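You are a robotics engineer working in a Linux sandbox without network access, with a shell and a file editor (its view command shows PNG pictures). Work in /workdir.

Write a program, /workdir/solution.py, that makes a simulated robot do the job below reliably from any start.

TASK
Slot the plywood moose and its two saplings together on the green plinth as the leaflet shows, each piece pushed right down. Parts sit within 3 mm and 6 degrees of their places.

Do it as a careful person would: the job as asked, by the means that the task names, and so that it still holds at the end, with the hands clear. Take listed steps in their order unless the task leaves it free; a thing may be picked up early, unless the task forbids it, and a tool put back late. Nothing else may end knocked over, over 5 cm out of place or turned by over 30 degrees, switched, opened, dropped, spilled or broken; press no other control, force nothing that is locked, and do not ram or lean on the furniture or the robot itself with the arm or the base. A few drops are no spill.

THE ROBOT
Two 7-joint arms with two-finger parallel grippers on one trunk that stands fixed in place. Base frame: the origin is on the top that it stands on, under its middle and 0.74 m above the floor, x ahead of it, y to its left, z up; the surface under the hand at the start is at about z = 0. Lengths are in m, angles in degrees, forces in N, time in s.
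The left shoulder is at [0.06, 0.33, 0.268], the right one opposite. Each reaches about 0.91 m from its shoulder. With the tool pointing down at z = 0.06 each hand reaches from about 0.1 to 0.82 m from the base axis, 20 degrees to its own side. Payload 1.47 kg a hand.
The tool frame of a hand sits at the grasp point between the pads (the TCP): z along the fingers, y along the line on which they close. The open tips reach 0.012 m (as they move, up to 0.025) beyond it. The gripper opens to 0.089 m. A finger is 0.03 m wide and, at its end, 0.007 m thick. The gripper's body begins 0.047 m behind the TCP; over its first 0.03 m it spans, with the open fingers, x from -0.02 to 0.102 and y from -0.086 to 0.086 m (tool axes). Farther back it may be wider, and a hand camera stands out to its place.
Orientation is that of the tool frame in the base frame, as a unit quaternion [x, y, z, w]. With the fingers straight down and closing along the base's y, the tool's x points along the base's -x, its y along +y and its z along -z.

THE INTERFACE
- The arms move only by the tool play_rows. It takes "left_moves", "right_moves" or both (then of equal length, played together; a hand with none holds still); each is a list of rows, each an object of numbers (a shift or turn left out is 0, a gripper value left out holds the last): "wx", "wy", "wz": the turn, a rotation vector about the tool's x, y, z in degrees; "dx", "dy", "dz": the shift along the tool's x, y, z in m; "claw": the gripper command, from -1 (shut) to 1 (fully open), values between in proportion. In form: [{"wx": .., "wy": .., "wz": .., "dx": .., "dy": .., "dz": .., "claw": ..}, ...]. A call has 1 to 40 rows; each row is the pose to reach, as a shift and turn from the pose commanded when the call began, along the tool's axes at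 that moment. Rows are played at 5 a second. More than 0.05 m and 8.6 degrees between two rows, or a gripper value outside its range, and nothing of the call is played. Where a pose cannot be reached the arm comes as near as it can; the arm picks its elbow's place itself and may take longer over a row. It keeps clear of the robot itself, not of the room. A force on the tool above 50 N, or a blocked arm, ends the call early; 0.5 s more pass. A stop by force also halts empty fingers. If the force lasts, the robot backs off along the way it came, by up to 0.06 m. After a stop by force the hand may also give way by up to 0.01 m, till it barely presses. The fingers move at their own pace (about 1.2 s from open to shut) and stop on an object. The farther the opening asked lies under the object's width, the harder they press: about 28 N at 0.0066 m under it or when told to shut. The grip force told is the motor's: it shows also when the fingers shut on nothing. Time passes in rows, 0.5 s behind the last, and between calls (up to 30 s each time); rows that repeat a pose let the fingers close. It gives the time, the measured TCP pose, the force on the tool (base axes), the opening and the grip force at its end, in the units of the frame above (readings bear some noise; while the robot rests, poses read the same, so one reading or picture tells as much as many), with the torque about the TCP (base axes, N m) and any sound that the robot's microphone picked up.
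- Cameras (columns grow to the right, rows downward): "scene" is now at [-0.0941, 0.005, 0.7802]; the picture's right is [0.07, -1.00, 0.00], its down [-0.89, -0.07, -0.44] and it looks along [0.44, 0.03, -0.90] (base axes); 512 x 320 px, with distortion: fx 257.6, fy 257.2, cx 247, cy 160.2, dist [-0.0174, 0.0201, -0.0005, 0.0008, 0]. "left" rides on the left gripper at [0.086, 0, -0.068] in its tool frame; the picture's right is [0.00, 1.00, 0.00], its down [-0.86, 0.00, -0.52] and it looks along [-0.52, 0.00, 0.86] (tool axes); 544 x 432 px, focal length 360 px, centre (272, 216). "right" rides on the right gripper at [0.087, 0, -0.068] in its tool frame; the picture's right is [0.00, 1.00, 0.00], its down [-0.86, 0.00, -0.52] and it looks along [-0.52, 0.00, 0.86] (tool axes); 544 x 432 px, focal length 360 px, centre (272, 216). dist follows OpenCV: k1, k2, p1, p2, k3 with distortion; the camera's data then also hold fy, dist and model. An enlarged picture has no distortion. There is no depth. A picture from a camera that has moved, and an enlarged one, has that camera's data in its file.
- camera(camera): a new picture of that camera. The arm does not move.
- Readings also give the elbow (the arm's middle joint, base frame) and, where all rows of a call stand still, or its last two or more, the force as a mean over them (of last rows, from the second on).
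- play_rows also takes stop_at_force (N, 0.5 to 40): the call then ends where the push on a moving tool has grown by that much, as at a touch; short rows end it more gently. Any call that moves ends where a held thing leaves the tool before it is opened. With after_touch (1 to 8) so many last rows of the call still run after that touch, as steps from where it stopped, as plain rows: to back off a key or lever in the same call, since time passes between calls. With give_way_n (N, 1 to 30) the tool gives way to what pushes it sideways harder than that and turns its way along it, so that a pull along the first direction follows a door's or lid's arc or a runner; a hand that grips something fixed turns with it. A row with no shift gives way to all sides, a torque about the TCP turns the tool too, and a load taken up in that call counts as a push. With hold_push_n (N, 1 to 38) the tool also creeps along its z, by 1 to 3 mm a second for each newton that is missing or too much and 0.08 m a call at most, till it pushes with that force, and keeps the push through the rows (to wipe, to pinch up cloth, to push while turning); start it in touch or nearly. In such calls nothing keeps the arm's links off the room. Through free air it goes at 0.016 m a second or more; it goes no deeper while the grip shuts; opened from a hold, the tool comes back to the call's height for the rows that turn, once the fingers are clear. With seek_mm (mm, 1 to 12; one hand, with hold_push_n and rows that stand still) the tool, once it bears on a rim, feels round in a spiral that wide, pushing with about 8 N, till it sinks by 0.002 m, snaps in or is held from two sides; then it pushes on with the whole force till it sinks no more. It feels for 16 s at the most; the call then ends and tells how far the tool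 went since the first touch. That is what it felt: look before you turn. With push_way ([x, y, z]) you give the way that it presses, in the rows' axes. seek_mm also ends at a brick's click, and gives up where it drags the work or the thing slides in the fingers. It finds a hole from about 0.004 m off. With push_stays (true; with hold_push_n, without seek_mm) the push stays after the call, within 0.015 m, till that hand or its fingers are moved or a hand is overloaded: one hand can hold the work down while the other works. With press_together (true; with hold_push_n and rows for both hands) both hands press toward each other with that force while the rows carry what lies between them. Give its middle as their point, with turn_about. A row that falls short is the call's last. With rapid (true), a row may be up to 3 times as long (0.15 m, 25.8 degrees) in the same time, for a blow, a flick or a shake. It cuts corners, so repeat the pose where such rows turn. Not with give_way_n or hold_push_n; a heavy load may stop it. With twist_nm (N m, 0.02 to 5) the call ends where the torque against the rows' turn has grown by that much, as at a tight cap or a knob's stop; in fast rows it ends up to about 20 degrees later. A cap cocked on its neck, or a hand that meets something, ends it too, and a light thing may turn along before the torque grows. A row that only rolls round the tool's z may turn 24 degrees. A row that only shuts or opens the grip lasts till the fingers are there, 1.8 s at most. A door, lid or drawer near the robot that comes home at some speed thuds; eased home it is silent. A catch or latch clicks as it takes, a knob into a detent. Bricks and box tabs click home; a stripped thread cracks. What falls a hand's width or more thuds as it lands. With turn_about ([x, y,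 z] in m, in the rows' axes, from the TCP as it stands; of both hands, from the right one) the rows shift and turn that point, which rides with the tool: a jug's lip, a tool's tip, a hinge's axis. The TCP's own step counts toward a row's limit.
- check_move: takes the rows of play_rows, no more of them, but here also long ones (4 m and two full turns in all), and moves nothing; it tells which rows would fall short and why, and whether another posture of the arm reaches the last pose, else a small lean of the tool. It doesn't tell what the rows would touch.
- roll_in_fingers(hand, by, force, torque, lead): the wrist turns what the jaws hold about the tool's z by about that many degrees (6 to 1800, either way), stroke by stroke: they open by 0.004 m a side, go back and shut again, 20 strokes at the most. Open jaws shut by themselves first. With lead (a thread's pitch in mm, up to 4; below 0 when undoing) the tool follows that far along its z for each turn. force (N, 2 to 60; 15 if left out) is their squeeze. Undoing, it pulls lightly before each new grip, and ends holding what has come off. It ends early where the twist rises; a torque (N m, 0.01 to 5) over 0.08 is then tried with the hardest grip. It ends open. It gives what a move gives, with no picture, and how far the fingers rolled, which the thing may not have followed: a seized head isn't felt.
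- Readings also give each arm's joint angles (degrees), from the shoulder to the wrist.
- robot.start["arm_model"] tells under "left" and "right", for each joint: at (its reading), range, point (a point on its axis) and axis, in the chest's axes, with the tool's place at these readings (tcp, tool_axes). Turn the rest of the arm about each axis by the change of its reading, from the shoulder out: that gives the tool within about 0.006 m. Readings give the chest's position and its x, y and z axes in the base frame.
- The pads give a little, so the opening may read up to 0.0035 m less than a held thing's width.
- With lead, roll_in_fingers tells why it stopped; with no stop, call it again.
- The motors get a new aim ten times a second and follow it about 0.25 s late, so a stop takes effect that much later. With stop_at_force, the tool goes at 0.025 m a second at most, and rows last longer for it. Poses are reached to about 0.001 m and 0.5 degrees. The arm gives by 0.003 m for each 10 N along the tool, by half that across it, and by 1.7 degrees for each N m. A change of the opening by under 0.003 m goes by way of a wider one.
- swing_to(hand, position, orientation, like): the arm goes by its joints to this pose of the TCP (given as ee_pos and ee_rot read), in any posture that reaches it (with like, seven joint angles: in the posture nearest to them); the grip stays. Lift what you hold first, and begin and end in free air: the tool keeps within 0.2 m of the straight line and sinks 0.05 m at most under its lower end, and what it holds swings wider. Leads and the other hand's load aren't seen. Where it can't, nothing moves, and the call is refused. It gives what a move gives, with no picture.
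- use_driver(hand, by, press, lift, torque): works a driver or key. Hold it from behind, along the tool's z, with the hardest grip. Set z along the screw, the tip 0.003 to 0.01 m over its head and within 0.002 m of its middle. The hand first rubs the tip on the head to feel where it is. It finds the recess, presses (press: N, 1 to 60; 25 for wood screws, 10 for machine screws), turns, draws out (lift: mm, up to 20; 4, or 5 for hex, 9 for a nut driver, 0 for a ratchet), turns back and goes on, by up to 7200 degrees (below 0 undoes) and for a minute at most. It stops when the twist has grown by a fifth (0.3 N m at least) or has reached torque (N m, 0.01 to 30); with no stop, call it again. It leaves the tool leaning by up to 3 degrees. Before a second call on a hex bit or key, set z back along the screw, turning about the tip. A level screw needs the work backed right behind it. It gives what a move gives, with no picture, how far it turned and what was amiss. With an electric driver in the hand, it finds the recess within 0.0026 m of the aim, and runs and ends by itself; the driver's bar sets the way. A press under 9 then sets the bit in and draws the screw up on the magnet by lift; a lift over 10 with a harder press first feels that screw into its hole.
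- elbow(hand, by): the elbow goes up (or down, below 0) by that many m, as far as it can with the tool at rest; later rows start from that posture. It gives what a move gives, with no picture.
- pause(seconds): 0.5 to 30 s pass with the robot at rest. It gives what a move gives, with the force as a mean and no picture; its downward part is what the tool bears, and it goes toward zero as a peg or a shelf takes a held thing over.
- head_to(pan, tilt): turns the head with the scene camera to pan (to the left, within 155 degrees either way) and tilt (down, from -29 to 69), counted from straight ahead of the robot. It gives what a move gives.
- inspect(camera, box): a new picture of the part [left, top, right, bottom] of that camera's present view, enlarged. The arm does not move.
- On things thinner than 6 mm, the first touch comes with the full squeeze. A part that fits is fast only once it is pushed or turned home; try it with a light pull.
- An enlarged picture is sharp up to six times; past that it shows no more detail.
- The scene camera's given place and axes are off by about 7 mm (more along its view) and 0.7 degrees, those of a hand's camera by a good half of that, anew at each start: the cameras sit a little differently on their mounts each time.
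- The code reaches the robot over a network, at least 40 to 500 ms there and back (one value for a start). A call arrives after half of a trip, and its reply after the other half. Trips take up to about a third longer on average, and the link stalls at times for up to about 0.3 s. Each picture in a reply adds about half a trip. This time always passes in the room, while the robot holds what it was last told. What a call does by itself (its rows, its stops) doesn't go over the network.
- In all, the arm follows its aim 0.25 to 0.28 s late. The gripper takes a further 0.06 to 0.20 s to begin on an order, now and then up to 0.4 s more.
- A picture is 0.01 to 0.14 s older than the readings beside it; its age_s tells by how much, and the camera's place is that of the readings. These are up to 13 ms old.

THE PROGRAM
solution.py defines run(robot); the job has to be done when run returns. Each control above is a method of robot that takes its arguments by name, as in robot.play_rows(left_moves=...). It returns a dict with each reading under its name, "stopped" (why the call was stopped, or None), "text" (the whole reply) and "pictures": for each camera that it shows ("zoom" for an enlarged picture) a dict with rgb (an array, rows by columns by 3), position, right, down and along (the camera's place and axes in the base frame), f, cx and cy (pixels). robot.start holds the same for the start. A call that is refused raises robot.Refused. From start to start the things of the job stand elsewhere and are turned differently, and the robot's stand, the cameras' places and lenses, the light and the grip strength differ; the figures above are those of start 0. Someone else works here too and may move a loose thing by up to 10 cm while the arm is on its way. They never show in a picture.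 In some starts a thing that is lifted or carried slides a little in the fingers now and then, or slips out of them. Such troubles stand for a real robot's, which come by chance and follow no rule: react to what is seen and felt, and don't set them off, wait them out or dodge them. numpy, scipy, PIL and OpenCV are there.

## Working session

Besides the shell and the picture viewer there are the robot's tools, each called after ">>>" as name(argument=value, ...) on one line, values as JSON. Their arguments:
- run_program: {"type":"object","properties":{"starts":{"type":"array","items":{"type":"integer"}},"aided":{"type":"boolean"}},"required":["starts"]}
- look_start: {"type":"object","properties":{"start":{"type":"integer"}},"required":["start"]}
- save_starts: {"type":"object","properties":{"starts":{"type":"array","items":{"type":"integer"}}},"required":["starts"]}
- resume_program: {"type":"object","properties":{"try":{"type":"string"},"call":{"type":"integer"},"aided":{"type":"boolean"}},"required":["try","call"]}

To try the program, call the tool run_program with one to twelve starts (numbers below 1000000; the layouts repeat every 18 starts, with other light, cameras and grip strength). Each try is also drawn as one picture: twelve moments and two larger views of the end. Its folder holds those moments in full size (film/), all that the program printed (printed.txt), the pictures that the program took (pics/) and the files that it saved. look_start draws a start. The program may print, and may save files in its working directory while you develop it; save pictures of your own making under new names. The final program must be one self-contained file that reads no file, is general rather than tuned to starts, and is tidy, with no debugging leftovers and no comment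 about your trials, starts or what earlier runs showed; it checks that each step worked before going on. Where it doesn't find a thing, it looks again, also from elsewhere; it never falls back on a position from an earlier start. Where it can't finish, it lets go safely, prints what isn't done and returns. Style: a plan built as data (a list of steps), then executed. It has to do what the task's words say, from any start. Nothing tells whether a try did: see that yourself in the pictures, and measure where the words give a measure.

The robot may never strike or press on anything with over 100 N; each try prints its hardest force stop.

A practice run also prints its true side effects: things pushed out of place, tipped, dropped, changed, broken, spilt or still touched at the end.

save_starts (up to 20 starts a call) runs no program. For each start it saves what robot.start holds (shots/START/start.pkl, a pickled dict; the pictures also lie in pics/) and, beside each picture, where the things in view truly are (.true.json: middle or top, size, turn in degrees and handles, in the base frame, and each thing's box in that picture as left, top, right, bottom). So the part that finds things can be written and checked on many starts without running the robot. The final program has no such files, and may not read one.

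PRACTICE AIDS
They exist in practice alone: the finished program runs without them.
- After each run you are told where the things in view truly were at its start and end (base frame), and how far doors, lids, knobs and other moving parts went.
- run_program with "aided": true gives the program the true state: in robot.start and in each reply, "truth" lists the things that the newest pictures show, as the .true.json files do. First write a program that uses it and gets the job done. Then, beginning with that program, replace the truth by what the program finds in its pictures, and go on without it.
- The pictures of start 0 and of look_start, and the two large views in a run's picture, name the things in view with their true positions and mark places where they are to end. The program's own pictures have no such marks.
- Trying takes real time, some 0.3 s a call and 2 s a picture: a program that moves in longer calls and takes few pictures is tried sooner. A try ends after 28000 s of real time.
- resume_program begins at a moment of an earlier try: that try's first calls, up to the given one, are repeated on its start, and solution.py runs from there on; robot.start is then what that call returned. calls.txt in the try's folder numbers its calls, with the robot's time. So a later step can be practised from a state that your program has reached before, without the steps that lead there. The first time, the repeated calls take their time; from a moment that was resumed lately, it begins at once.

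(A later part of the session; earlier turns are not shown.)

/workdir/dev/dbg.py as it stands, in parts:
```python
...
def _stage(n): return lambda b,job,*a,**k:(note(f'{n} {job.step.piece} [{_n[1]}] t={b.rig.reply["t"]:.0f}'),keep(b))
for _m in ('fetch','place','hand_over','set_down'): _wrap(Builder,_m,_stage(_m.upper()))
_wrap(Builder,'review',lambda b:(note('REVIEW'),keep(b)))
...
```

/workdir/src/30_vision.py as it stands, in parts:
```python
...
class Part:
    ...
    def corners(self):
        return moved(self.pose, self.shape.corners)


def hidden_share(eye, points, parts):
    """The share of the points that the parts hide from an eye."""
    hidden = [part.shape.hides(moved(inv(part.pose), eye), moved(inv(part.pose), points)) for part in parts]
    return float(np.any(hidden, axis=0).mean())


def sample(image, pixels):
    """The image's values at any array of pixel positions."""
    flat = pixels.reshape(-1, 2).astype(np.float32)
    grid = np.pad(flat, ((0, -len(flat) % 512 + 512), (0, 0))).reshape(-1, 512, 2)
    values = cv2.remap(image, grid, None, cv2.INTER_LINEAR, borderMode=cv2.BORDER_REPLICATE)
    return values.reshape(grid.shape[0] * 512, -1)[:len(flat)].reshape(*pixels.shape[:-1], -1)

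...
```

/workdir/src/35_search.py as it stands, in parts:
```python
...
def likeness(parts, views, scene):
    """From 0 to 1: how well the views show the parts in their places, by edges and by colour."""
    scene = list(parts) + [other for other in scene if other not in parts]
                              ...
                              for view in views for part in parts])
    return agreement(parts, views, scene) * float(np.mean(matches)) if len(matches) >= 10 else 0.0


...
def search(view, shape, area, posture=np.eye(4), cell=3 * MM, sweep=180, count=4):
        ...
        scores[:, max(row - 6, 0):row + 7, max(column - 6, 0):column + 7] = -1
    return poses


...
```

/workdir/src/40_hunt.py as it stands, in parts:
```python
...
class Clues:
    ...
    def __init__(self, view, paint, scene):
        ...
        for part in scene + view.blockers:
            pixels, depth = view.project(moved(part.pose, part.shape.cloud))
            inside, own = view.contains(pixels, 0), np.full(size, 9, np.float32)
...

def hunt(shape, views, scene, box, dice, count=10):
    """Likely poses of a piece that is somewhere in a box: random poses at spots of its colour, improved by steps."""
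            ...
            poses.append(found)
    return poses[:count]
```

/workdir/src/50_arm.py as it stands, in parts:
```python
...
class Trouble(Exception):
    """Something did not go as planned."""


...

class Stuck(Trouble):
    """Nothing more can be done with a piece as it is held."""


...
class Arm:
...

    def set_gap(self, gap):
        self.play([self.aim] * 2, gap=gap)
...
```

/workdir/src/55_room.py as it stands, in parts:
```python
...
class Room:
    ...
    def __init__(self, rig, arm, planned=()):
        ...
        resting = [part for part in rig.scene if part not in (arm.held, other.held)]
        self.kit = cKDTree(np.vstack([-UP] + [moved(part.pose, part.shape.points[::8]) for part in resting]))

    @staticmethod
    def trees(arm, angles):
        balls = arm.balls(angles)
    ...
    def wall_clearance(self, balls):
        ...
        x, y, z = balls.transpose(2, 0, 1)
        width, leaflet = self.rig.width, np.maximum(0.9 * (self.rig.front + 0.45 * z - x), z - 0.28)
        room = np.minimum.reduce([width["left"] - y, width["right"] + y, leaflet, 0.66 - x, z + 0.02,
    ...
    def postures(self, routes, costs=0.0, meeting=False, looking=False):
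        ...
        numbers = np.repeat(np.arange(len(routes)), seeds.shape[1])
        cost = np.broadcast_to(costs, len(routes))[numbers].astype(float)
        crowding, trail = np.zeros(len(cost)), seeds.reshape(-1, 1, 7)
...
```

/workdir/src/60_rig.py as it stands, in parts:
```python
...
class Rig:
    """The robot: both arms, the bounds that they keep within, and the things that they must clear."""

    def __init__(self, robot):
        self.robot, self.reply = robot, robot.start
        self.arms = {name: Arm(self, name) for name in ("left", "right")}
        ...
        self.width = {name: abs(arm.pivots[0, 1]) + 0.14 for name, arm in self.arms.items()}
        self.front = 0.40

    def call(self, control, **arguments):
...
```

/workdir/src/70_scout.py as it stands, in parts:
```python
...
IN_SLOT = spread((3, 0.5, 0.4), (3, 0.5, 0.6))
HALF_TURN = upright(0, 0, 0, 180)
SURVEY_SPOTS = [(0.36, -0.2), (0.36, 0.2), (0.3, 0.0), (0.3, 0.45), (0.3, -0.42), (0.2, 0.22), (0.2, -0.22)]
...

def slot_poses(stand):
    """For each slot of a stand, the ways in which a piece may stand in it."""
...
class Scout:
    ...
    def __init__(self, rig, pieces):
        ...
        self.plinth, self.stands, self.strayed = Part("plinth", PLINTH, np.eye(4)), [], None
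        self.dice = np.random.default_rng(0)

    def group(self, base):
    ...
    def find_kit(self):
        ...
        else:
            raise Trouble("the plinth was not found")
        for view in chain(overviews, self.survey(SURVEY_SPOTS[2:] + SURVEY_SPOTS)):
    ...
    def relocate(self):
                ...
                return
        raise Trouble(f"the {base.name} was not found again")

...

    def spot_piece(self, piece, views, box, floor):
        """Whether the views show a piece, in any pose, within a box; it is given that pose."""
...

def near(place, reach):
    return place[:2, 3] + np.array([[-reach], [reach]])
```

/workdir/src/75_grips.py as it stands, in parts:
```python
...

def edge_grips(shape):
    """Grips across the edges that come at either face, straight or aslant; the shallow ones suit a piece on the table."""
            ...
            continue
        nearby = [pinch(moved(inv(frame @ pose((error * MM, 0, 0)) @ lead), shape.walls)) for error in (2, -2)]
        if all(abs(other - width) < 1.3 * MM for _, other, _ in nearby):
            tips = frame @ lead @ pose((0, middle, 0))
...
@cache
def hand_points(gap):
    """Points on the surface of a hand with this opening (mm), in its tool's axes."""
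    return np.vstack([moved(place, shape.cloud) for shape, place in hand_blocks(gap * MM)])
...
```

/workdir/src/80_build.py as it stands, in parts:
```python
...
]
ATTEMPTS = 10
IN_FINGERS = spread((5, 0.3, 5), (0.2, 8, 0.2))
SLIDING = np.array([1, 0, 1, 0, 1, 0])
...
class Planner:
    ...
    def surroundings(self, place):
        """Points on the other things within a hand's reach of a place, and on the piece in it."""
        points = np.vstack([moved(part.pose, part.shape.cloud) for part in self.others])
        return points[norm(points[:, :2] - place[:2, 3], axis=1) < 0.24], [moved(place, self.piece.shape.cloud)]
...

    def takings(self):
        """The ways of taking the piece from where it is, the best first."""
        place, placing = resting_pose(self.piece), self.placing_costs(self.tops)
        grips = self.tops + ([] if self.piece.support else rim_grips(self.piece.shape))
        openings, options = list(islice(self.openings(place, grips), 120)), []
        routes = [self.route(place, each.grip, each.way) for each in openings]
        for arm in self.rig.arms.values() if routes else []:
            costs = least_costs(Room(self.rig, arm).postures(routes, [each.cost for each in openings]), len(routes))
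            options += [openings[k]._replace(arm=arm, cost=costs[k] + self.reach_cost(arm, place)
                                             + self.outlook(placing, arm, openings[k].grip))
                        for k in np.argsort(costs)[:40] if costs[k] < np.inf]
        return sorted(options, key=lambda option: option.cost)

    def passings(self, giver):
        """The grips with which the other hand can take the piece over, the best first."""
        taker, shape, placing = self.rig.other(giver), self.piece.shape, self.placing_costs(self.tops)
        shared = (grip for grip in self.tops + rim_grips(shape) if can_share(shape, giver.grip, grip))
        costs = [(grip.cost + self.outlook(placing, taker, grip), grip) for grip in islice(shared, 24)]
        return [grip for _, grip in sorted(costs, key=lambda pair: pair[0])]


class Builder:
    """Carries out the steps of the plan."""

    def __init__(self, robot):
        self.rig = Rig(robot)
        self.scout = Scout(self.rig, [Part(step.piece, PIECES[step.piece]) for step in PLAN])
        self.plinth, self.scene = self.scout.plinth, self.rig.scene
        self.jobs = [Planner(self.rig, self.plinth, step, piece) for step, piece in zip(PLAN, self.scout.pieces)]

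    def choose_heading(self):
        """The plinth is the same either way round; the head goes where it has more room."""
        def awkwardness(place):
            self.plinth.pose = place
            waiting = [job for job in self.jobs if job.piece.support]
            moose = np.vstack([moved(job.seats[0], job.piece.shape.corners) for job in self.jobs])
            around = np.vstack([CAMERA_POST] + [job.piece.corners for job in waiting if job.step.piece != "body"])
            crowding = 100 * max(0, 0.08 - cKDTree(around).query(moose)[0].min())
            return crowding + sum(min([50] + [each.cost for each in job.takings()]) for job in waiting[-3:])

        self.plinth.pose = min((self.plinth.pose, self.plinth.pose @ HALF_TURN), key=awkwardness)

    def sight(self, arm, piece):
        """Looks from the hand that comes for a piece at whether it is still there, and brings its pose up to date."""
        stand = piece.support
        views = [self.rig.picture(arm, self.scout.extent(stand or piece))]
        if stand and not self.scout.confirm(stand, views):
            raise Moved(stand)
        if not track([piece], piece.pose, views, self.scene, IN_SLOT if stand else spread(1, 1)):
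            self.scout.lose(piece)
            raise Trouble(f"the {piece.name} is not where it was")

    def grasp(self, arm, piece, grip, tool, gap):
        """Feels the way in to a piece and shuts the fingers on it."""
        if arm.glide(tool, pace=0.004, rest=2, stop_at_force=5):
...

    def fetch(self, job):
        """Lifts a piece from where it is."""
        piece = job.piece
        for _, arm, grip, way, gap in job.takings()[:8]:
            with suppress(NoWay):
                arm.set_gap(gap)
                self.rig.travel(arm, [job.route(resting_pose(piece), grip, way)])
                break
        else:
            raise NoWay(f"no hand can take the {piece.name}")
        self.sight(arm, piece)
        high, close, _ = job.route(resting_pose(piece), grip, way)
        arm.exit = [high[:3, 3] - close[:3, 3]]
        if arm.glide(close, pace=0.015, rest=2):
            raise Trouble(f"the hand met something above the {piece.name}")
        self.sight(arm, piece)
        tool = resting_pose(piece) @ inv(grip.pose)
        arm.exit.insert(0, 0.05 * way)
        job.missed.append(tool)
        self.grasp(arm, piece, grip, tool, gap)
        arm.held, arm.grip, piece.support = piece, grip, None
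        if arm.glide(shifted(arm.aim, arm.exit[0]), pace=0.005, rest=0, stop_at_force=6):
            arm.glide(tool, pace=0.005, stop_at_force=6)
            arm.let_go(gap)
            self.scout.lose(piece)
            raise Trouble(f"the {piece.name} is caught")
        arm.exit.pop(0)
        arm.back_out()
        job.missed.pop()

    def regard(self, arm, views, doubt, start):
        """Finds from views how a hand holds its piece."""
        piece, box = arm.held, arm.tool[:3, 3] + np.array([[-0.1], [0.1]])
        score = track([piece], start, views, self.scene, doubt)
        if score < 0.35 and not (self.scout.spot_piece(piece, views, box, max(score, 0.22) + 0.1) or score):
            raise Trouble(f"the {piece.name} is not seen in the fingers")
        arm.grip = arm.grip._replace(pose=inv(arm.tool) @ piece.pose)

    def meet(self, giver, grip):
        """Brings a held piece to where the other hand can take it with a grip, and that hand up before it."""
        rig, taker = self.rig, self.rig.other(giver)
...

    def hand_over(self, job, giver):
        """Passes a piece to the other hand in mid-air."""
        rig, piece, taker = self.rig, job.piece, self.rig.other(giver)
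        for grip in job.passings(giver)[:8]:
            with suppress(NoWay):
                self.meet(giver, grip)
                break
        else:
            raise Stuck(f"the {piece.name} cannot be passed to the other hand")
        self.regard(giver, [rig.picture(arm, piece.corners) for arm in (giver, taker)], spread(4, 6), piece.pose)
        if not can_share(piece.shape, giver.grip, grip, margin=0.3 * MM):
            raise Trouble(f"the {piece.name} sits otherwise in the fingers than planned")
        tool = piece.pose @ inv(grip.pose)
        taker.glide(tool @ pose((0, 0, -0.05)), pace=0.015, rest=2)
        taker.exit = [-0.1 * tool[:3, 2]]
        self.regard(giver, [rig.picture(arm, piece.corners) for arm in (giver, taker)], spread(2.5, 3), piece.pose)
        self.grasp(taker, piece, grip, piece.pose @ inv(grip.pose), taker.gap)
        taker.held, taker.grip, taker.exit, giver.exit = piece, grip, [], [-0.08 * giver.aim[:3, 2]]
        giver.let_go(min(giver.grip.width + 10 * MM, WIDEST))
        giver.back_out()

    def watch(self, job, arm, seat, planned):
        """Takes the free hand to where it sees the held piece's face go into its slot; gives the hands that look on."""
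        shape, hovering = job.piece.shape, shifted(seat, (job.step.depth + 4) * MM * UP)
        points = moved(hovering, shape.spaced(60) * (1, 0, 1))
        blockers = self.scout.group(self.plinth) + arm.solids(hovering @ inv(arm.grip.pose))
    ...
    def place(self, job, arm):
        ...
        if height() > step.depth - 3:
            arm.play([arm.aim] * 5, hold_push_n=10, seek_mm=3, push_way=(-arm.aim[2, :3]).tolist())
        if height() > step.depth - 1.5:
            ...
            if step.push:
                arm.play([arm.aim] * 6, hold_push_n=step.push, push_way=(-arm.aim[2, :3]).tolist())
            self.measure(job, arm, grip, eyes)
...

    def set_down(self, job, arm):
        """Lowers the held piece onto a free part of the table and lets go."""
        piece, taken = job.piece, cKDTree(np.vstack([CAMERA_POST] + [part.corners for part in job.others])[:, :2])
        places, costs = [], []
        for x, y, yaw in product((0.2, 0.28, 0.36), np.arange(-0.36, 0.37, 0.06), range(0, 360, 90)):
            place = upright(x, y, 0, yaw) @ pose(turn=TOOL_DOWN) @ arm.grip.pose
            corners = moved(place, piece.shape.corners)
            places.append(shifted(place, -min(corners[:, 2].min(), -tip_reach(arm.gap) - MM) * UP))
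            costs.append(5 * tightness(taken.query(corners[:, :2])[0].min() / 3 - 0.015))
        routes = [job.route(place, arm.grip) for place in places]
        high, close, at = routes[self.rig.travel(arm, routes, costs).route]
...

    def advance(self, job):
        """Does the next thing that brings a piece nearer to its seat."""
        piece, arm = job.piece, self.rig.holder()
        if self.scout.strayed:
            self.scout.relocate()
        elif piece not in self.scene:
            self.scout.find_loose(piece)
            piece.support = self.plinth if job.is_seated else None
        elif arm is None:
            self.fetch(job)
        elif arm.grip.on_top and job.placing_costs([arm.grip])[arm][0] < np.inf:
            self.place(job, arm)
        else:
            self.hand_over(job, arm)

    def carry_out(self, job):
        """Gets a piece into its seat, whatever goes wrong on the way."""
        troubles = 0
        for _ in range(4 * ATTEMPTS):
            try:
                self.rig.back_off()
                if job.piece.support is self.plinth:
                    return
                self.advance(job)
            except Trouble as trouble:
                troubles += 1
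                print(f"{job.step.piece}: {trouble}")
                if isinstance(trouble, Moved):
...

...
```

```bash
cd /workdir; cp -r src tmp/src_ctx4; python3 - <<'E'
import re
def sub(f,a,b,n=1):
    s=open(f).read(); assert s.count(a)==n,(f,a,s.count(a)); open(f,'w').write(s.replace(a,b))
# grips
f='src/75_grips.py'
sub(f,'''for error in (2, -2)]
        if all(abs(other - width) < 1.3 * MM for _, other, _ in nearby):''','''for error in (3, -3)]
        if all(abs(other - width) < 0.3 * MM for _, other, _ in nearby):''')
sub(f,'''def edge_grips(shape):''','''def is_pinched(shape, place, gap):
    """Whether a piece at a pose in the tool's axes lies between pads with this opening."""
    middle, width, _ = pinch(moved(place, shape.cloud) - tip_reach(gap) * UP)
    return abs(middle) < 4 * MM and abs(width - gap) < 6 * MM


def edge_grips(shape):''')
sub(f,'''@cache
def hand_points(gap):''','''def presses(shape, place):
    """Ways of setting the shut fingers on the upper face of a lying piece, as grips without width."""
    normal = place[:3, 1] * np.sign(place[2, 1])
    wanted = np.vstack([shape.middle, (shape.middle + shape.spaced(4)) / 2])
    spots = moved(place, shape.inner[cKDTree(shape.inner).query(wanted)[1]])
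    leans = [(0, 0)] + list(product((25, 45, 60), (0, 180, 90, -90)))
    for spot, heading, (tilt, roll) in product(spots, range(0, 360, 30), leans):
        axes = turn("z", heading) @ turn("y", tilt) @ TOOL_DOWN @ turn("z", roll)
        lead = tip_reach(0) * UP - np.tanh(10 * normal @ axes) * (PAD_HALF, 7 * MM, 0)
        tool = pose(spot + (shape.half + 2.5 * MM) * normal - axes @ lead, axes)
        yield Grip(inv(tool) @ place, 0.0, tilt / 30 + 100 * norm(spot - spots[0]), False)


@cache
def hand_points(gap):''')
# likeness
sub('src/35_search.py','''    """From 0 to 1: how well the views show the parts in their places, by edges and by colour."""''',
'''    """From 0 to 1: how well the views show the parts in their places; very good edges make up for glare on the paint."""''')
sub('src/35_search.py','''    return agreement(parts, views, scene) * float(np.mean(matches)) if len(matches) >= 10 else 0.0''',
'''    edges = agreement(parts, views, scene)
    return edges * max(float(np.mean(matches)), edges ** 4) if len(matches) >= 10 else 0.0''')
# troubles
f='src/50_arm.py'
sub(f,'''    """Something did not go as planned."""
''','''    """Something did not go as planned; its weight tells how many attempts it uses up."""

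    weight = 1
''')
sub(f,'''class Stuck(Trouble):
    """Nothing more can be done with a piece as it is held."""
''','''class NotFound(Trouble):
    """A thorough search has found nothing."""

    weight = 4
''')
sub(f,'''    def set_gap(self, gap):''','''    def bear_down(self, goal, force, rest, **options):
        """Moves the tool slowly to the goal while it pushes straight down."""
        return self.glide(goal, 0.004, rest, hold_push_n=force, push_way=(-self.aim[2, :3]).tolist(), **options)

    def set_gap(self, gap):''')
# room
f='src/55_room.py'
sub(f,'''for part in resting]))

''','''for part in resting]))
        self.front = max([rig.front] + [part.corners[:, 0].max() for part in resting if part.is_loose])

''')
sub(f,'0.9 * (self.rig.front + 0.45 * z - x)','0.9 * (self.front + 0.45 * z - x)')
sub(f,'''        cost = np.broadcast_to(costs, len(routes))[numbers].astype(float)''','''        cost = (costs + self.rig.whim * self.rig.dice.random(len(routes)))[numbers]''')
f='src/60_rig.py'
sub(f,'''    """The robot: both arms, the bounds that they keep within, and the things that they must clear."""''',
'''    """The robot: both arms, the bounds that they keep within, and the things that they must clear.

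    Its whim is a random share in the choice of postures, so that a second attempt differs from the first.
    """''')
sub(f,'''        self.front = 0.40
''','''        self.front, self.whim, self.dice = 0.40, 0.0, np.random.default_rng(0)
''')
f='src/30_vision.py'
sub(f,'''        return moved(self.pose, self.shape.corners)

''','''        return moved(self.pose, self.shape.corners)

    @property
    def cloud(self):
        return moved(self.pose, self.shape.cloud)

    @property
    def middle(self):
        return moved(self.pose, self.shape.middle)

    @property
    def is_loose(self):
        return self.name in PIECES and self.support is None

''')
# scout
f='src/70_scout.py'
sub(f,'''        self.dice = np.random.default_rng(0)
''','')
sub(f,'''raise Trouble("the plinth was not found")''','''raise NotFound("the plinth was not found")''')
sub(f,'''raise Trouble(f"the {base.name} was not found again")''','''raise NotFound(f"the {base.name} was not found again")''')
sub(f,'''HALF_TURN = upright''','''LYING_FLAT = spread((2, 0.05, 2), (0.05, 2, 0.05))
HALF_TURN = upright''')
sub(f,'''def slot_poses(stand):''','''def settle(piece):
    """Lays a loose piece that is about flat on the table quite flat, keeps any other above it, and tells which."""
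    heights, shape = piece.corners[:, 2], piece.shape
    if heights.max() > 2 * shape.half + 3 * MM:
        piece.pose = shifted(piece.pose, max(0, -heights.min()) * UP)
        return False
    face_up = turn("z", yaw_of(piece.pose)) @ turn("x", 90 * np.sign(piece.pose[2, 1]))
    piece.pose = pose((*piece.middle[:2], shape.half), face_up) @ pose(-shape.middle)
    return True


def slot_poses(stand):''')
s=open(f).read(); a=s.index('    def spot_piece('); b=s.index('def near(')
s=s[:a]+'''    def spot_piece(self, piece, views, box, floor, is_possible):
        """Whether the views show a piece, in any possible pose, within a box; it is given that pose."""
        others = [part for part in self.scene if part is not piece]
        starts = list(filter(is_possible, hunt(piece.shape, views, others, box, self.rig.dice)))
        return best_fit([piece], starts[:10], views, others, spread(5, 8), (4,) + FINE, floor)

    def find_loose(self, piece):
        """Looks for a piece around where it was last seen, then all over the table, and makes sure from close by."""
        shape, things = piece.shape, cKDTree(np.vstack([part.cloud for part in self.scene]))
        ruled_out = [part.middle for part in self.scene]

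        def may_rest(place):
            points = moved(place, shape.walls)
            is_borne = min(points[:, 2].min(), things.query(points)[0].min()) < 12 * MM
            return is_borne and norm(ruled_out - moved(place, shape.middle), axis=1).min() > 6 * MM

        for spot in ([] if piece.pose is None else [piece.middle[:2]]) + SURVEY_SPOTS:
            overviews, piece.pose = self.look_round((*spot, 0.04), (0.42, 0.5), (62, 75)), upright(*spot, 0, 0)
            box = np.c_[near(piece.pose, 0.3), (0.003, 0.22)]
            for _ in range(2):
                if not self.spot_piece(piece, overviews, box, 0.17, may_rest):
                    break
                middle = piece.middle
                if self.spot_piece(piece, self.look_closely(piece), middle + np.array([[-0.06], [0.06]]), 0.42, may_rest):
                    settle(piece)
                    self.scene.append(piece)
                    return
                ruled_out.append(middle)
        raise NotFound(f"the {piece.name} was not found")

    def look_closely(self, piece):
        """Enlarged views of a piece from all round, from where the least of it is hidden."""
        middle, points = piece.middle, moved(piece.pose, piece.shape.inner[::4])
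        distance = 0.2 + norm(piece.shape.high - piece.shape.low) / 2
        return self.look_round(middle, (distance, distance + 0.08), (50, 65, 35), middle + 1.3 * (piece.corners - middle),
                               cost_of=lambda eye: 6 * hidden_share(eye, points, self.scene))


'''+s[b:]
open(f,'w').write(s)
sub('src/40_hunt.py','def hunt(shape, views, scene, box, dice, count=10):','def hunt(shape, views, scene, box, dice):')
sub('src/40_hunt.py','return poses[:count]','return poses')
sub('src/40_hunt.py','view.project(moved(part.pose, part.shape.cloud))','view.project(part.cloud)')
E
cat > tmp/t6.py <<'E'
import sys,time; sys.path.insert(0,'/workdir/dev')
from devlib import *
for n,sh in PIECES.items():
    g=rim_grips(sh); e=[x for x in g if x.width>0.007]
    fl=[x for x in e if abs((inv(x.pose)@pose((0,0,tip_reach(x.width))))[1,3])<0.002 and abs(x.pose[2,1])>.99]
    print(n,len(g),len(e),len(fl),sorted({(round(x.width*1000),round(np.degrees(np.arctan2(x.pose[1,2],x.pose[1,0])))%180) for x in fl}))
vs=views_of('runs/018_start7'); v=[vs[n-1] for n in (30,31,32,33)]
sc=scene_of(v[0]); p=Part('sapling',PIECES['sapling'],np.eye(4))
hs=hunt(p.shape,v,sc,np.c_[near(upright(.354,.08,0,0),.3),(0.003,.22)],np.random.default_rng(0))
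print(len(hs)); ims=[]
for h in hs[:15]:
    p.pose=h; r=best_fit([p],[h],v,sc,spread(5,8),(4,)+FINE,0.0); print(p.middle,round(r,2))
sheet([bright(x) for x in v],2)
E
python3 tmp/t6.py
```

```text
sapling 1228 1124 124 [(24, 0), (37, 30), (37, 150), (39, 30), (39, 150), (40, 20), (40, 160), (42, 0), (49, 60), (49, 110), (49, 120), (63, 90), (64, 80), (64, 100)]
leg 556 368 28 [(58, 0), (59, 10), (59, 170)]
body 442 260 32 [(65, 90), (72, 100), (73, 120), (75, 120)]
belly rib 1452 1256 132 [(53, 0), (54, 0), (55, 10), (55, 170), (57, 160), (68, 90), (70, 80), (70, 100), (71, 70), (71, 110)]
shoulder rib 840 612 64 [(71, 0), (72, 0), (72, 10), (72, 170), (73, 10), (73, 170), (75, 20), (75, 160)]
scarf 1212 1044 124 [(46, 0), (47, 10), (47, 170), (49, 160), (62, 90), (63, 80), (63, 100), (64, 70), (64, 110)]
muzzle 1268 1140 128 [(36, 0), (37, 10), (37, 170), (52, 90), (53, 70), (53, 80), (53, 100), (53, 110)]
antlers 356 224 8 [(52, 90), (76, 0)]
47
[0.501 0.219 0.026] 0.18
[0.504 0.227 0.035] 0.22
[0.501 0.223 0.026] 0.2
[0.502 0.213 0.024] 0.23
[0.502 0.222 0.025] 0.18
[0.506 0.223 0.044] 0.25
[0.519 0.212 0.055] 0.24
[0.502 0.213 0.038] 0.2
[0.503 0.212 0.038] 0.2
[0.502 0.235 0.026] 0.18
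[0.505 0.238 0.036] 0.26
[0.497 0.21  0.037] 0.19
[0.507 0.225 0.042] 0.22
[0.505 0.224 0.039] 0.19
[0.503 0.232 0.023] 0.22
```

View /workdir/tmp/a.png

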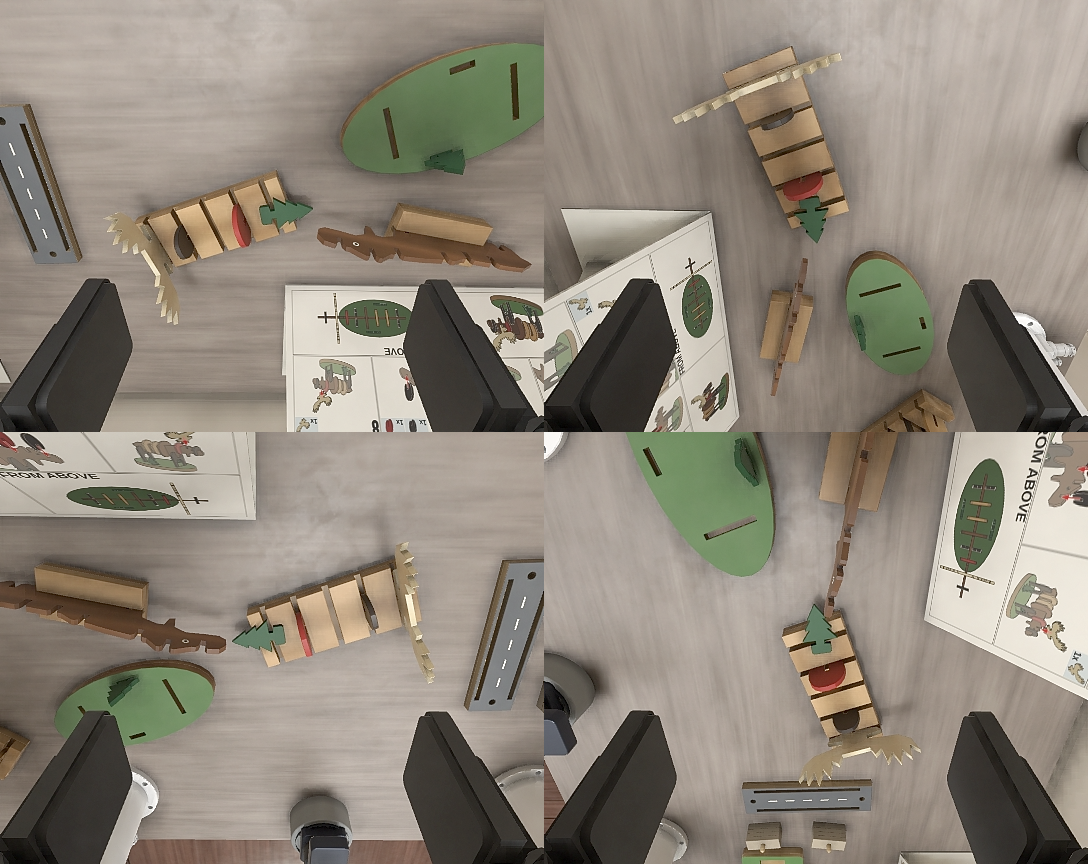

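```bash
cd /workdir; python3 - <<'E'
f='src/40_hunt.py'
s=open(f).read(); a=s.index('def hunt(')
s=s[:a]+'''def patches(clues, box, reach):
    """The spots in a box that look most like the paint: a group around each of the few clearest."""
    for clue in clues:
        clue.blur(3)
    spots = np.stack(np.meshgrid(*(np.arange(low, high, 7 * MM) for low, high in box.T)), axis=-1).reshape(-1, 3)
    strengths = sum(clue.read(spots)[1][:, 2] for clue in clues)
    spots, groups = spots[np.argsort(-strengths)[:np.sum(strengths > 0.3 * strengths.max())]], []
    while len(spots) and len(groups) < 4:
        is_near = norm(spots - spots[0], axis=1) < reach
        groups.append(spots[is_near][:int(4000 * reach)])
        spots = spots[~is_near]
    return groups


def evolve(shape, clues, spots, dice):
    """Poses of a piece that fit the clues, the best first: random poses at some spots, improved by random steps."""
    middle, chosen = shape.middle, np.linspace(0, len(shape.rim) - 2, 48).astype(int)
    rim = np.insert(shape.rim, 1, 0.0, axis=1) - middle
    face = dice.permutation(shape.inner)[:24] - middle
    model = np.vstack([rim[chosen], rim[chosen + 1], face])

    def rate(turns, places, blur):
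        points = model @ turns.as_matrix().transpose(0, 2, 1) + places[:, None]
        lift = np.maximum(0, 2 * MM - points[..., 2].min(axis=1))[:, None] * UP
        points = np.split((points + lift[:, None]).astype(np.float32), (48, 96), axis=1)
        for clue in clues:
            clue.blur(blur)
        return sum(clue.support(*points) for clue in clues), places + lift

    tilts = 90 + 180 * dice.integers(2, size=12000) + dice.normal(size=12000) * dice.choice((5, 30, 90), 12000)
    turns = Rotation.from_euler("yxz", np.c_[dice.uniform(0, 360, 12000), tilts, dice.uniform(0, 360, 12000)], degrees=True)
    places = dice.choice(spots, 12000) - turns.apply(dice.choice(face, 12000) * dice.random((12000, 1)))
    scores, places = rate(turns, places, 3)
    for keep, stride in zip(np.geomspace(500, 60, 14).astype(int), np.geomspace(1, 0.15, 14)):
        best = np.repeat(np.argsort(-scores)[:keep], 6000 // (keep + 150))
        steps = dice.normal(size=(len(best), 6)) * stride * dice.random((len(best), 1)) * np.r_[0, np.diff(best) == 0][:, None]
        turns = Rotation.from_rotvec(steps[:, 3:] * 0.012 / norm(rim, axis=1).max()) * turns[best]
        scores, places = rate(turns, places[best] + 0.008 * steps[:, :3], 1 + 3 * stride)
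        best = scores.reshape(keep, -1).argmax(axis=1) + np.arange(keep) * (len(best) // keep)
        turns, places, scores = turns[best], places[best], scores[best]
    return [pose(places[k], turns[k].as_matrix()) @ pose(-middle) for k in np.argsort(-scores)]


def hunt(shape, views, scene, box, dice, is_possible):
    """Likely poses of a piece that is somewhere in a box."""
    clues, poses = [Clues(view, shape.colour, scene) for view in views], []

    def is_new(place):
        return all(norm(moved(place, shape.corners) - moved(other, shape.corners), axis=1).max() > 6 * MM for other in poses)

    for rank, spots in enumerate(patches(clues, box, 0.02 + 0.5 * norm(shape.high - shape.low))):
        for place in islice(filter(is_new, filter(is_possible, evolve(shape, clues, spots, dice))), 4 if rank else 10):
            poses.append(place)
    return poses
'''
open(f,'w').write(s)
f='src/70_scout.py'
s=open(f).read()
s=s.replace('''        starts = list(filter(is_possible, hunt(piece.shape, views, others, box, self.rig.dice)))
        return best_fit([piece], starts[:10], views''','''        starts = hunt(piece.shape, views, others, box, self.rig.dice, is_possible)
        return best_fit([piece], starts, views''')
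open(f,'w').write(s)
E
cat > dev/evfind.py <<'E'
# replays every recorded search (far and close) with the present code
import sys,time,re; sys.path.insert(0,'/workdir/dev')
from devlib import *
half=int(sys.argv[1]); k=0
for run in sorted(glob.glob('/workdir/runs/01[789]_*')+glob.glob('/workdir/runs/02*_*')):
    if sys.argv[2:] and not any(a in run for a in sys.argv[2:]) or not os.path.exists(run+'/log.txt'): continue
    txt=open(run+'/log.txt').read()
    for m in re.finditer(r'FIND ([a-z ]+) \d+\n((?:  .*\n)*?)  found \[([^\]]*)\]',txt):
        name=m.group(1); truth=np.array(m.group(3).split(),float); fits=re.findall(r'fit [a-z ]+ 1 v \[([^\]]*)\] (\S+)',m.group(2))
        if len(fits)>4: continue
        k+=1
        if k%2!=half: continue
        out=[]
        for j,(ns,old) in enumerate(fits[-2:]):
            vs=[load(f'{run}/v{int(n):03d}.pkl') for n in ns.split(',')]
            for v in vs: v.lens.cast=v.d['cast']
            sc=scene_of(vs[0]); p=Part(name,PIECES[name],np.eye(4)); t=time.time()
            things=cKDTree(np.vstack([q.cloud for q in sc])); ro=[q.middle for q in sc]
            def ok(pl):
                pts=moved(pl,p.shape.walls); return min(pts[:,2].min(),things.query(pts)[0].min())<.012 and norm(ro-moved(pl,p.shape.middle),axis=1).min()>.006
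            c=vs[0].camera; tgt=c[:3,3]+c[:3,2]*(0.04-c[2,3])/c[2,2]
            box=np.c_[tgt[:2]+np.array([[-.3],[.3]]),(0.003,.22)] if j==0 else truth+np.array([[-.06],[.06]])
            r=best_fit([p],hunt(p.shape,vs,sc,box,np.random.default_rng(1),ok),vs,sc,spread(5,8),(4,)+FINE,0.17)
            out.append(f'{old}->{r:.2f} d={norm(p.middle-truth)*1000:.0f} {time.time()-t:.0f}s')
        print(run[-10:],name,truth,p.middle,out,flush=True)
E
export OMP_NUM_THREADS=1 OPENBLAS_NUM_THREADS=1; (python3 dev/evfind.py 0 & python3 dev/evfind.py 1; wait)
```

```text
017_start1 belly rib [0.213 0.385 0.046] [0.213 0.385 0.046] ['0.43->0.24 d=13 7s', '0.62->0.76 d=1 8s']
017_start1 sapling [0.296 0.317 0.015] [0.297 0.313 0.016] ['0.30->0.34 d=5 17s', '0.79->0.81 d=4 7s']
017_start4 muzzle [ 0.331 -0.425  0.029] [ 0.331 -0.426  0.029] ['0.39->0.39 d=4 14s', '0.65->0.90 d=1 15s']
017_start2 sapling [0.167 0.139 0.043] [0.168 0.14  0.04 ] ['0.41->0.55 d=5 21s', '0.77->0.65 d=3 19s']
018_start6 sapling [ 0.363 -0.367  0.011] [ 0.363 -0.363  0.01 ] ['0.41->0.42 d=3 13s', '0.88->0.91 d=4 14s']
018_start6 sapling [ 0.167 -0.125  0.003] [ 0.169 -0.121  0.003] ['0.35->0.35 d=3 5s', '0.61->0.71 d=4 5s']
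018_start6 leg [0.179 0.095 0.025] [0.187 0.096 0.025] ['0.31->0.31 d=7 13s', '0.56->0.61 d=8 13s']
018_start6 leg [0.232 0.212 0.052] [0.232 0.213 0.06 ] ['0.54->0.54 d=8 19s', '0.80->0.80 d=8 17s']
018_start6 belly rib [0.107 0.005 0.003] [0.108 0.005 0.003] ['0.70->0.70 d=0 4s', '0.74->0.97 d=1 12s']
018_start6 belly rib [ 0.12  -0.021  0.003] [ 0.121 -0.021  0.003] ['0.61->0.79 d=1 4s', '0.82->0.82 d=1 17s']
018_start8 sapling [ 0.274 -0.291  0.029] [ 0.272 -0.288  0.029] ['0.37->0.36 d=4 15s', '0.71->0.77 d=4 11s']
018_start7 sapling [0.516 0.218 0.037] [0.516 0.228 0.038] ['0.24->0.43 d=202 13s', '0.32->0.36 d=10 14s']
018_start8 leg [0.291 0.081 0.074] [0.292 0.081 0.081] ['0.53->0.53 d=7 19s', '0.72->0.72 d=7 12s']
018_start8 sapling [ 0.272 -0.167  0.003] [ 0.268 -0.167  0.003] ['0.32->0.32 d=5 12s', '0.74->0.74 d=4 9s']
018_start8 belly rib [0.154 0.041 0.003] [0.153 0.04  0.003] ['0.77->0.89 d=1 9s', '0.85->0.99 d=1 18s']
018_start8 belly rib [0.475 0.149 0.032] [0.475 0.149 0.031] ['0.59->0.62 d=1 13s', '0.87->0.90 d=1 8s']
018_start8 scarf [ 0.654 -0.046  0.095] [ 0.702 -0.036  0.039] ['0.19->0.00 d=659 17s', '0.54->0.63 d=74 3s']
018_start9 sapling [ 0.451 -0.267  0.002] [ 0.447 -0.266  0.002] ['0.43->0.43 d=4 19s', '0.75->0.75 d=4 8s']
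```

```bash
cd /workdir; python3 - <<'E'
def sub(f,a,b,n=1):
    s=open(f).read(); assert s.count(a)==n,(f,a,s.count(a)); open(f,'w').write(s.replace(a,b))
def between(f,a,b,new):
    s=open(f).read(); i=s.index(a); j=s.index(b,i); open(f,'w').write(s[:i]+new+s[j:])
f='src/70_scout.py'
sub(f,'''            points = moved(place, shape.walls)
            is_borne = min(points[:, 2].min(), things.query(points)[0].min()) < 12 * MM
            return is_borne and norm(ruled_out - moved(place, shape.middle), axis=1).min() > 6 * MM
''','''            points, middle = moved(place, shape.walls), moved(place, shape.middle)
            is_borne = min(points[:, 2].min(), things.query(points, distance_upper_bound=0.02)[0].min()) < 12 * MM
            return is_borne and middle[0] < self.rig.front + 0.14 and norm(ruled_out - middle, axis=1).min() > 6 * MM
''')
f='src/80_build.py'
sub(f,'ATTEMPTS = 10\n','ATTEMPTS, MOST_MOVES = 10, 40\n')
sub(f,'np.vstack([moved(part.pose, part.shape.cloud) for part in self.others])','np.vstack([part.cloud for part in self.others])')
between(f,'    def takings(self):','    def passings(self','''    def takings(self):
        """The ways of taking the piece from where it is, the best first."""
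        place, placing, options = resting_pose(self.piece), self.placing_costs(self.tops), []
        untried = self.openings(place, self.tops + (rim_grips(self.piece.shape) if self.piece.is_loose else []))
        while not options and (openings := list(islice(untried, 120))):
            routes = [self.route(place, each.grip, each.way) for each in openings]
            for arm in self.rig.arms.values():
                costs = least_costs(Room(self.rig, arm).postures(routes, [each.cost for each in openings]), len(routes))
                options += [openings[k]._replace(arm=arm, cost=costs[k] + self.reach_cost(arm, place)
                                                 + self.outlook(placing, arm, openings[k].grip))
                            for k in np.argsort(costs)[:40] if costs[k] < np.inf]
        return sorted(options, key=lambda option: option.cost)

    def free_table(self, spots):
        """How much free table within easy reach there is around each spot."""
        things = cKDTree(np.vstack([part.cloud[::9, :2] for part in self.others]))
        posts = cKDTree([CAMERA_POST[0, :2]] + [arm.pivots[0, :2] for arm in self.rig.arms.values()])
        x, y = spots.T
        return np.minimum.reduce([things.query(spots)[0], posts.query(spots)[0] - 0.12, self.rig.front + 0.02 - x, x - 0.05,
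                                  self.rig.width["left"] - 0.1 - y, self.rig.width["right"] - 0.1 + y])

    def slides(self):
        """The level shifts that bring the lying piece to more room unhindered, each with its cost, the best first."""
        piece, things = self.piece, cKDTree(self.surroundings(self.piece.pose)[0].reshape(-1, 3))
        shifts = [turn("z", heading)[:, 0] * length for heading in range(0, 360, 20) for length in (0.04, 0.07, 0.11)]
        costs = 100 * (0.08 - np.minimum(self.free_table((piece.middle + shifts)[:, :2]), 0.08)) + 15 * norm(shifts, axis=1)
        for k in np.argsort(costs):
            swept = piece.cloud + 4 * MM * UP + np.linspace(5 * MM * unit(shifts[k]), shifts[k], 12)[:, None]
            if things.query(swept, distance_upper_bound=2 * MM)[0].min() == np.inf:
                yield shifts[k], costs[k]

    def drags(self):
        """Routes on which shut fingers bear on the piece, draw it aside and leave, and their costs."""
        place, routes, costs = self.piece.pose, [], []
        around, grips = self.surroundings(place), []
        for grip in sorted(presses(self.piece.shape, place), key=lambda grip: grip.cost):
            way = -(place @ inv(grip.pose))[:3, 2]
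            if self.has_room(self.route(place, grip, way), grip, 0, around):
                grips.append((grip, way))
        for shift, cost in islice(self.slides(), 12):
            beyond = self.surroundings(shifted(place, shift))[0], []
            for grip, way in grips[::1 + len(grips) // 80]:
                leaving = self.route(shifted(place, shift), grip, way)
                passing = [shifted(leaving[2], -share * shift) for share in (0.25, 0.5, 0.75)]
                if self.has_room(leaving, grip, 0, beyond) and all(hand_clearance(tool, 0, beyond[0]) > MM for tool in passing):
                    routes.append(self.route(place, grip, way) + leaving[::-1])
                    costs.append(cost + grip.cost)
        return routes, costs

''')
between(f,'    def sight(self','    def grasp(self','''    def sight(self, arm, piece):
        """Looks from the hand that comes for a piece at whether it is still there, and brings its pose up to date."""
        stand = piece.support
        views = [self.rig.picture(arm, self.scout.extent(stand or piece))]
        if stand and not self.scout.confirm(stand, views):
            raise Moved(stand)
        doubt = IN_SLOT if stand else LYING_FLAT if settle(piece) else spread(1, 1)
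        if not track([piece], piece.pose, views, self.scene, doubt):
            self.scout.lose(piece)
            raise Trouble(f"the {piece.name} is not where it was")

''')
between(f,'    def fetch(self','    def meet(self','''    def fetch(self, job):
        """Lifts a piece from where it is; tells whether any hand could."""
        piece = job.piece
        for _, arm, grip, way, gap in job.takings()[:8]:
            with suppress(NoWay):
                arm.set_gap(gap)
                self.rig.travel(arm, [job.route(resting_pose(piece), grip, way)])
                break
        else:
            return False
        self.sight(arm, piece)
        high, close, _ = job.route(resting_pose(piece), grip, way)
        arm.exit = [high[:3, 3] - close[:3, 3]]
        if arm.glide(close, pace=0.015, rest=2):
            raise Trouble(f"the hand met something above the {piece.name}")
        self.sight(arm, piece)
        tool = resting_pose(piece) @ inv(grip.pose)
        arm.exit.insert(0, 0.05 * way)
        job.missed.append(tool)
        self.grasp(arm, piece, grip, tool, gap)
        arm.held, arm.grip, piece.support = piece, grip, None
        if arm.glide(shifted(arm.aim, arm.exit[0]), pace=0.005, rest=0, stop_at_force=6):
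            arm.glide(tool, pace=0.005, stop_at_force=6)
            arm.let_go(gap)
            self.scout.lose(piece)
            raise Trouble(f"the {piece.name} is caught")
        arm.exit.pop(0)
        arm.back_out()
        job.missed.pop()
        return True

    def drag(self, job):
        """Draws a lying piece to a freer part of the table with the shut fingers."""
        piece = job.piece
        routes, costs = job.drags() if abs(piece.pose[2, 1]) > 0.4 else ([], [])
        for arm in self.rig.nearest_first(piece.middle) if routes else []:
            with suppress(NoWay):
                arm.set_gap(0)
                high, close, at, end, off, clear = routes[self.rig.travel(arm, routes, costs).route]
                break
        else:
            raise NoWay(f"no hand can take the {piece.name}")
        shift, arm.exit = end[:3, 3] - at[:3, 3], [close[:3, 3] - at[:3, 3], high[:3, 3] - close[:3, 3]]
        self.scout.lose(piece)
        if arm.glide(close, pace=0.015) or arm.glide(at, pace=0.004, stop_at_force=4):
            raise Trouble(f"the fingers met something on their way to the {piece.name}")
        arm.bear_down(arm.aim, 4, rest=6)
        arm.bear_down(shifted(arm.aim, shift), 4, rest=2)
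        piece.pose, arm.exit = shifted(piece.pose, shift), [off[:3, 3] - arm.aim[:3, 3], clear[:3, 3] - off[:3, 3]]
        arm.back_out()

    def regard(self, arm, views, doubt, start):
        """Finds from views how a hand holds its piece."""
        def is_held(place):
            return is_pinched(piece.shape, inv(arm.tool) @ place, arm.gap)

        piece, box = arm.held, arm.tool[:3, 3] + np.array([[-0.1], [0.1]])
        score = track([piece], start, views, self.scene, doubt)
        if score < 0.35 and not (self.scout.spot_piece(piece, views, box, max(score, 0.22) + 0.1, is_held) or score):
            raise Trouble(f"the {piece.name} is not seen in the fingers")
        arm.grip = arm.grip._replace(pose=inv(arm.tool) @ piece.pose)

''')
between(f,'    def hand_over(self','    def watch(self','''    def hand_over(self, job, giver):
        """Passes a piece to the other hand in mid-air; tells whether that could be done."""
        rig, piece, taker = self.rig, job.piece, self.rig.other(giver)
        for grip in job.passings(giver)[:8]:
            with suppress(NoWay):
                self.meet(giver, grip)
                break
        else:
            return False
        planned = piece.pose @ inv(grip.pose)
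        for back, doubt in ((0.05, spread(4, 6)), (0, spread(2.5, 3))):
            self.regard(giver, [rig.picture(arm, piece.corners) for arm in (giver, taker)], doubt, piece.pose)
            tool = piece.pose @ inv(grip.pose)
            if np.any(np.array(gap_between(planned, tool)) > (0.02, 20)) or not can_share(piece.shape, giver.grip, grip, 0.3 * MM):
                raise Trouble(f"the {piece.name} sits otherwise in the fingers than planned")
            if back:
                taker.glide(tool @ pose((0, 0, -back)), pace=0.015, rest=2)
                taker.exit = [-0.1 * tool[:3, 2]]
        self.grasp(taker, piece, grip, tool, taker.gap)
        taker.held, taker.grip, taker.exit, giver.exit = piece, grip, [], [-0.08 * giver.aim[:3, 2]]
        giver.let_go(min(giver.grip.width + 10 * MM, WIDEST))
        giver.back_out()
        return True

''')
sub(f,'''arm.play([arm.aim] * 5, hold_push_n=10, seek_mm=3, push_way=(-arm.aim[2, :3]).tolist())''','''arm.bear_down(arm.aim, 10, rest=4, seek_mm=3)''')
sub(f,'''arm.play([arm.aim] * 6, hold_push_n=step.push, push_way=(-arm.aim[2, :3]).tolist())''','''arm.bear_down(arm.aim, step.push, rest=5)''')
between(f,'    def set_down(self','        routes = [job.route(place, arm.grip) for place in places]','''    def set_down(self, job, arm):
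        """Lowers the held piece onto a free part of the table and lets go."""
        piece, places = job.piece, []
        for x, y, yaw in product((0.2, 0.28, 0.36), np.arange(-0.36, 0.37, 0.06), range(0, 360, 90)):
            place = upright(x, y, 0, yaw) @ pose(turn=TOOL_DOWN) @ arm.grip.pose
            places.append(shifted(place, -min(moved(place, piece.shape.corners)[:, 2].min(), -tip_reach(arm.gap) - MM) * UP))
        spots = np.array([moved(place, piece.shape.corners)[:, :2] for place in places])
        costs = 5 * tightness(job.free_table(spots.reshape(-1, 2)).reshape(len(places), -1).min(axis=1) / 3 - 0.008)
''')
between(f,'    def advance(self','    def prepare(self','''    def advance(self, job):
        """Does the next thing that brings a piece nearer to its seat."""
        piece, arm = job.piece, self.rig.holder()
        if self.scout.strayed:
            self.scout.relocate()
        elif piece not in self.scene:
            self.scout.find_loose(piece)
            piece.support = self.plinth if job.is_seated else None
        elif arm is None:
            if not self.fetch(job):
                self.drag(job)
        elif arm.grip.on_top and job.placing_costs([arm.grip])[arm][0] < np.inf:
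            self.place(job, arm)
        elif not self.hand_over(job, arm):
            self.set_down(job, arm)

    def carry_out(self, job):
        """Gets a piece into its seat, whatever goes wrong on the way."""
        used = 0
        for _ in range(MOST_MOVES):
            self.rig.whim = used / 3
            try:
                self.rig.back_off()
                if job.piece.support is self.plinth:
                    return
                self.advance(job)
            except Trouble as trouble:
                used += trouble.weight
                print(f"{job.step.piece}: {trouble}")
                if isinstance(trouble, Moved):
                    self.scout.strayed = trouble.base
                if used >= ATTEMPTS:
                    break
        raise Trouble(f"the {job.step.piece} could not be put in its place")

''')
sub('dev/dbg.py',"for _m in ('fetch','place','hand_over','set_down')","for _m in ('fetch','place','hand_over','set_down','drag')")
E
cat > dev/evland.py <<'E'
import sys; sys.path.insert(0,'/workdir/dev')
from dropsim import *
blind()
def gd(g): return f'w{g.width*1000:.0f} c{g.cost:.1f} top={int(g.on_top)}'
cases=pickle.load(open('/workdir/tmp/landings.pkl','rb')); half=int(sys.argv[1]); only=list(map(int,sys.argv[2:]))
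from layouts import layout
for q,n in enumerate(only or range(len(cases))):
    if q%2!=half: continue
    s,k,flip,kind,E=cases[n]
    b=stage(s,k,flip); job=b.jobs[k]; p=job.piece; p.pose,p.support=E,None; t=time.time(); settle(p)
    out=f'{n} {s} {p.name} {kind} {p.middle.round(2)} tilt{np.degrees(np.arccos(min(1,abs(E[2,1])))):.0f} '
    for rep in range(4):
        opts=job.takings()
        if opts: out+=f'{opts[0].cost:.1f} {opts[0].arm.name} '+gd(opts[0].grip); break
        old=p.middle
        try: b.drag(job)
        except Trouble as e: out+=f'NONE slides={len(list(job.slides()))} routes={len(job.drags()[0])}'; break
        p.pose=land(b,p,shifted(p.pose,0.002*UP),np.zeros(6),layout(s)[0]['leaflet']); settle(p); b.scene.append(p); out+=f'DRAG{((p.middle-old)*100).round()[:2]} '
    else: out+='NONE'
    print(out,f'{time.time()-t:.0f}s',b.rig.robot.log[:1] or '',flush=True)
E
export OMP_NUM_THREADS=1 OPENBLAS_NUM_THREADS=1; C="9 19 21 28 31 38 41 45 52 69 82 83 96 97 109 121 159 162 169 195"; (timeout 570 python3 dev/evland.py 0 $C &  timeout 570 python3 dev/evland.py 1 $C; wait)
```

```text
19 1 scarf way [ 0.27 -0.06  0.02] tilt54 DRAG[-6. -8.] 14.8 left w46 c2.1 top=0 13s 
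9 0 muzzle way [ 0.16 -0.1   0.  ] tilt0 DRAG[  5. -10.] 16.0 right w37 c2.4 top=0 13s 
21 1 antlers way [ 0.45 -0.29  0.02] tilt23 15.1 right w76 c2.9 top=0 2s 
28 2 belly rib way [0.15 0.3  0.  ] tilt0 35.3 right w57 c5.5 top=0 3s 
31 2 muzzle way [ 0.45 -0.13  0.  ] tilt0 28.7 right w53 c2.2 top=0 2s 
38 3 belly rib way [0.14 0.28 0.02] tilt24 DRAG[-1. -7.] 34.0 left w68 c6.6 top=0 10s 
41 3 scarf way [ 0.11 -0.04  0.  ] tilt0 DRAG[ 2. 11.] 16.0 right w47 c2.2 top=0 20s 
45 4 sapling way [ 0.36 -0.29  0.02] tilt38 DRAG[1. 3.] NONE slides=31 routes=411 25s 
52 4 scarf seat [ 0.1  -0.01  0.  ] tilt0 DRAG[1. 7.] 31.3 right w63 c2.2 top=0 21s 
69 6 leg way [0.16 0.24 0.02] tilt32 DRAG[ 1. -3.] DRAG[-4.  0.] 20.1 right w59 c6.3 top=0 13s 
83 7 belly rib way [0.17 0.35 0.02] tilt30 DRAG[1. 4.] 18.6 left w54 c3.8 top=0 9s 
97 8 muzzle way [ 0.26 -0.18  0.02] tilt44 DRAG[7. 1.] 31.9 right w53 c5.8 top=0 6s 
82 7 belly rib way [0.13 0.39 0.  ] tilt0 DRAG[4. 1.] NONE slides=10 routes=477 22s 
121 11 sapling way [ 0.11 -0.04  0.  ] tilt0 DRAG[-1. -7.] 32.0 left w49 c4.5 top=0 7s 
96 8 scarf way [ 0.29 -0.11  0.02] tilt32 DRAG[ 7. -2.] 15.6 right w46 c3.8 top=0 7s 
162 14 scarf seat [ 0.11 -0.25  0.  ] tilt0 22.8 right w47 c5.8 top=0 1s 
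195 17 scarf way [ 0.32 -0.05  0.02] tilt37 DRAG[-2. -7.] 14.1 right w46 c2.1 top=0 6s 
109 9 antlers seat [ 0.15 -0.29  0.  ] tilt0 DRAG[ 7. -2.] DRAG[ 1. -7.] 19.4 left w76 c4.6 top=0 12s 
159 14 belly rib way [0.31 0.01 0.05] tilt79 NONE slides=2 routes=0 2s 
169 15 body lift [ 0.42 -0.03  0.02] tilt23 29.9 right w73 c2.4 top=0 2s 
```

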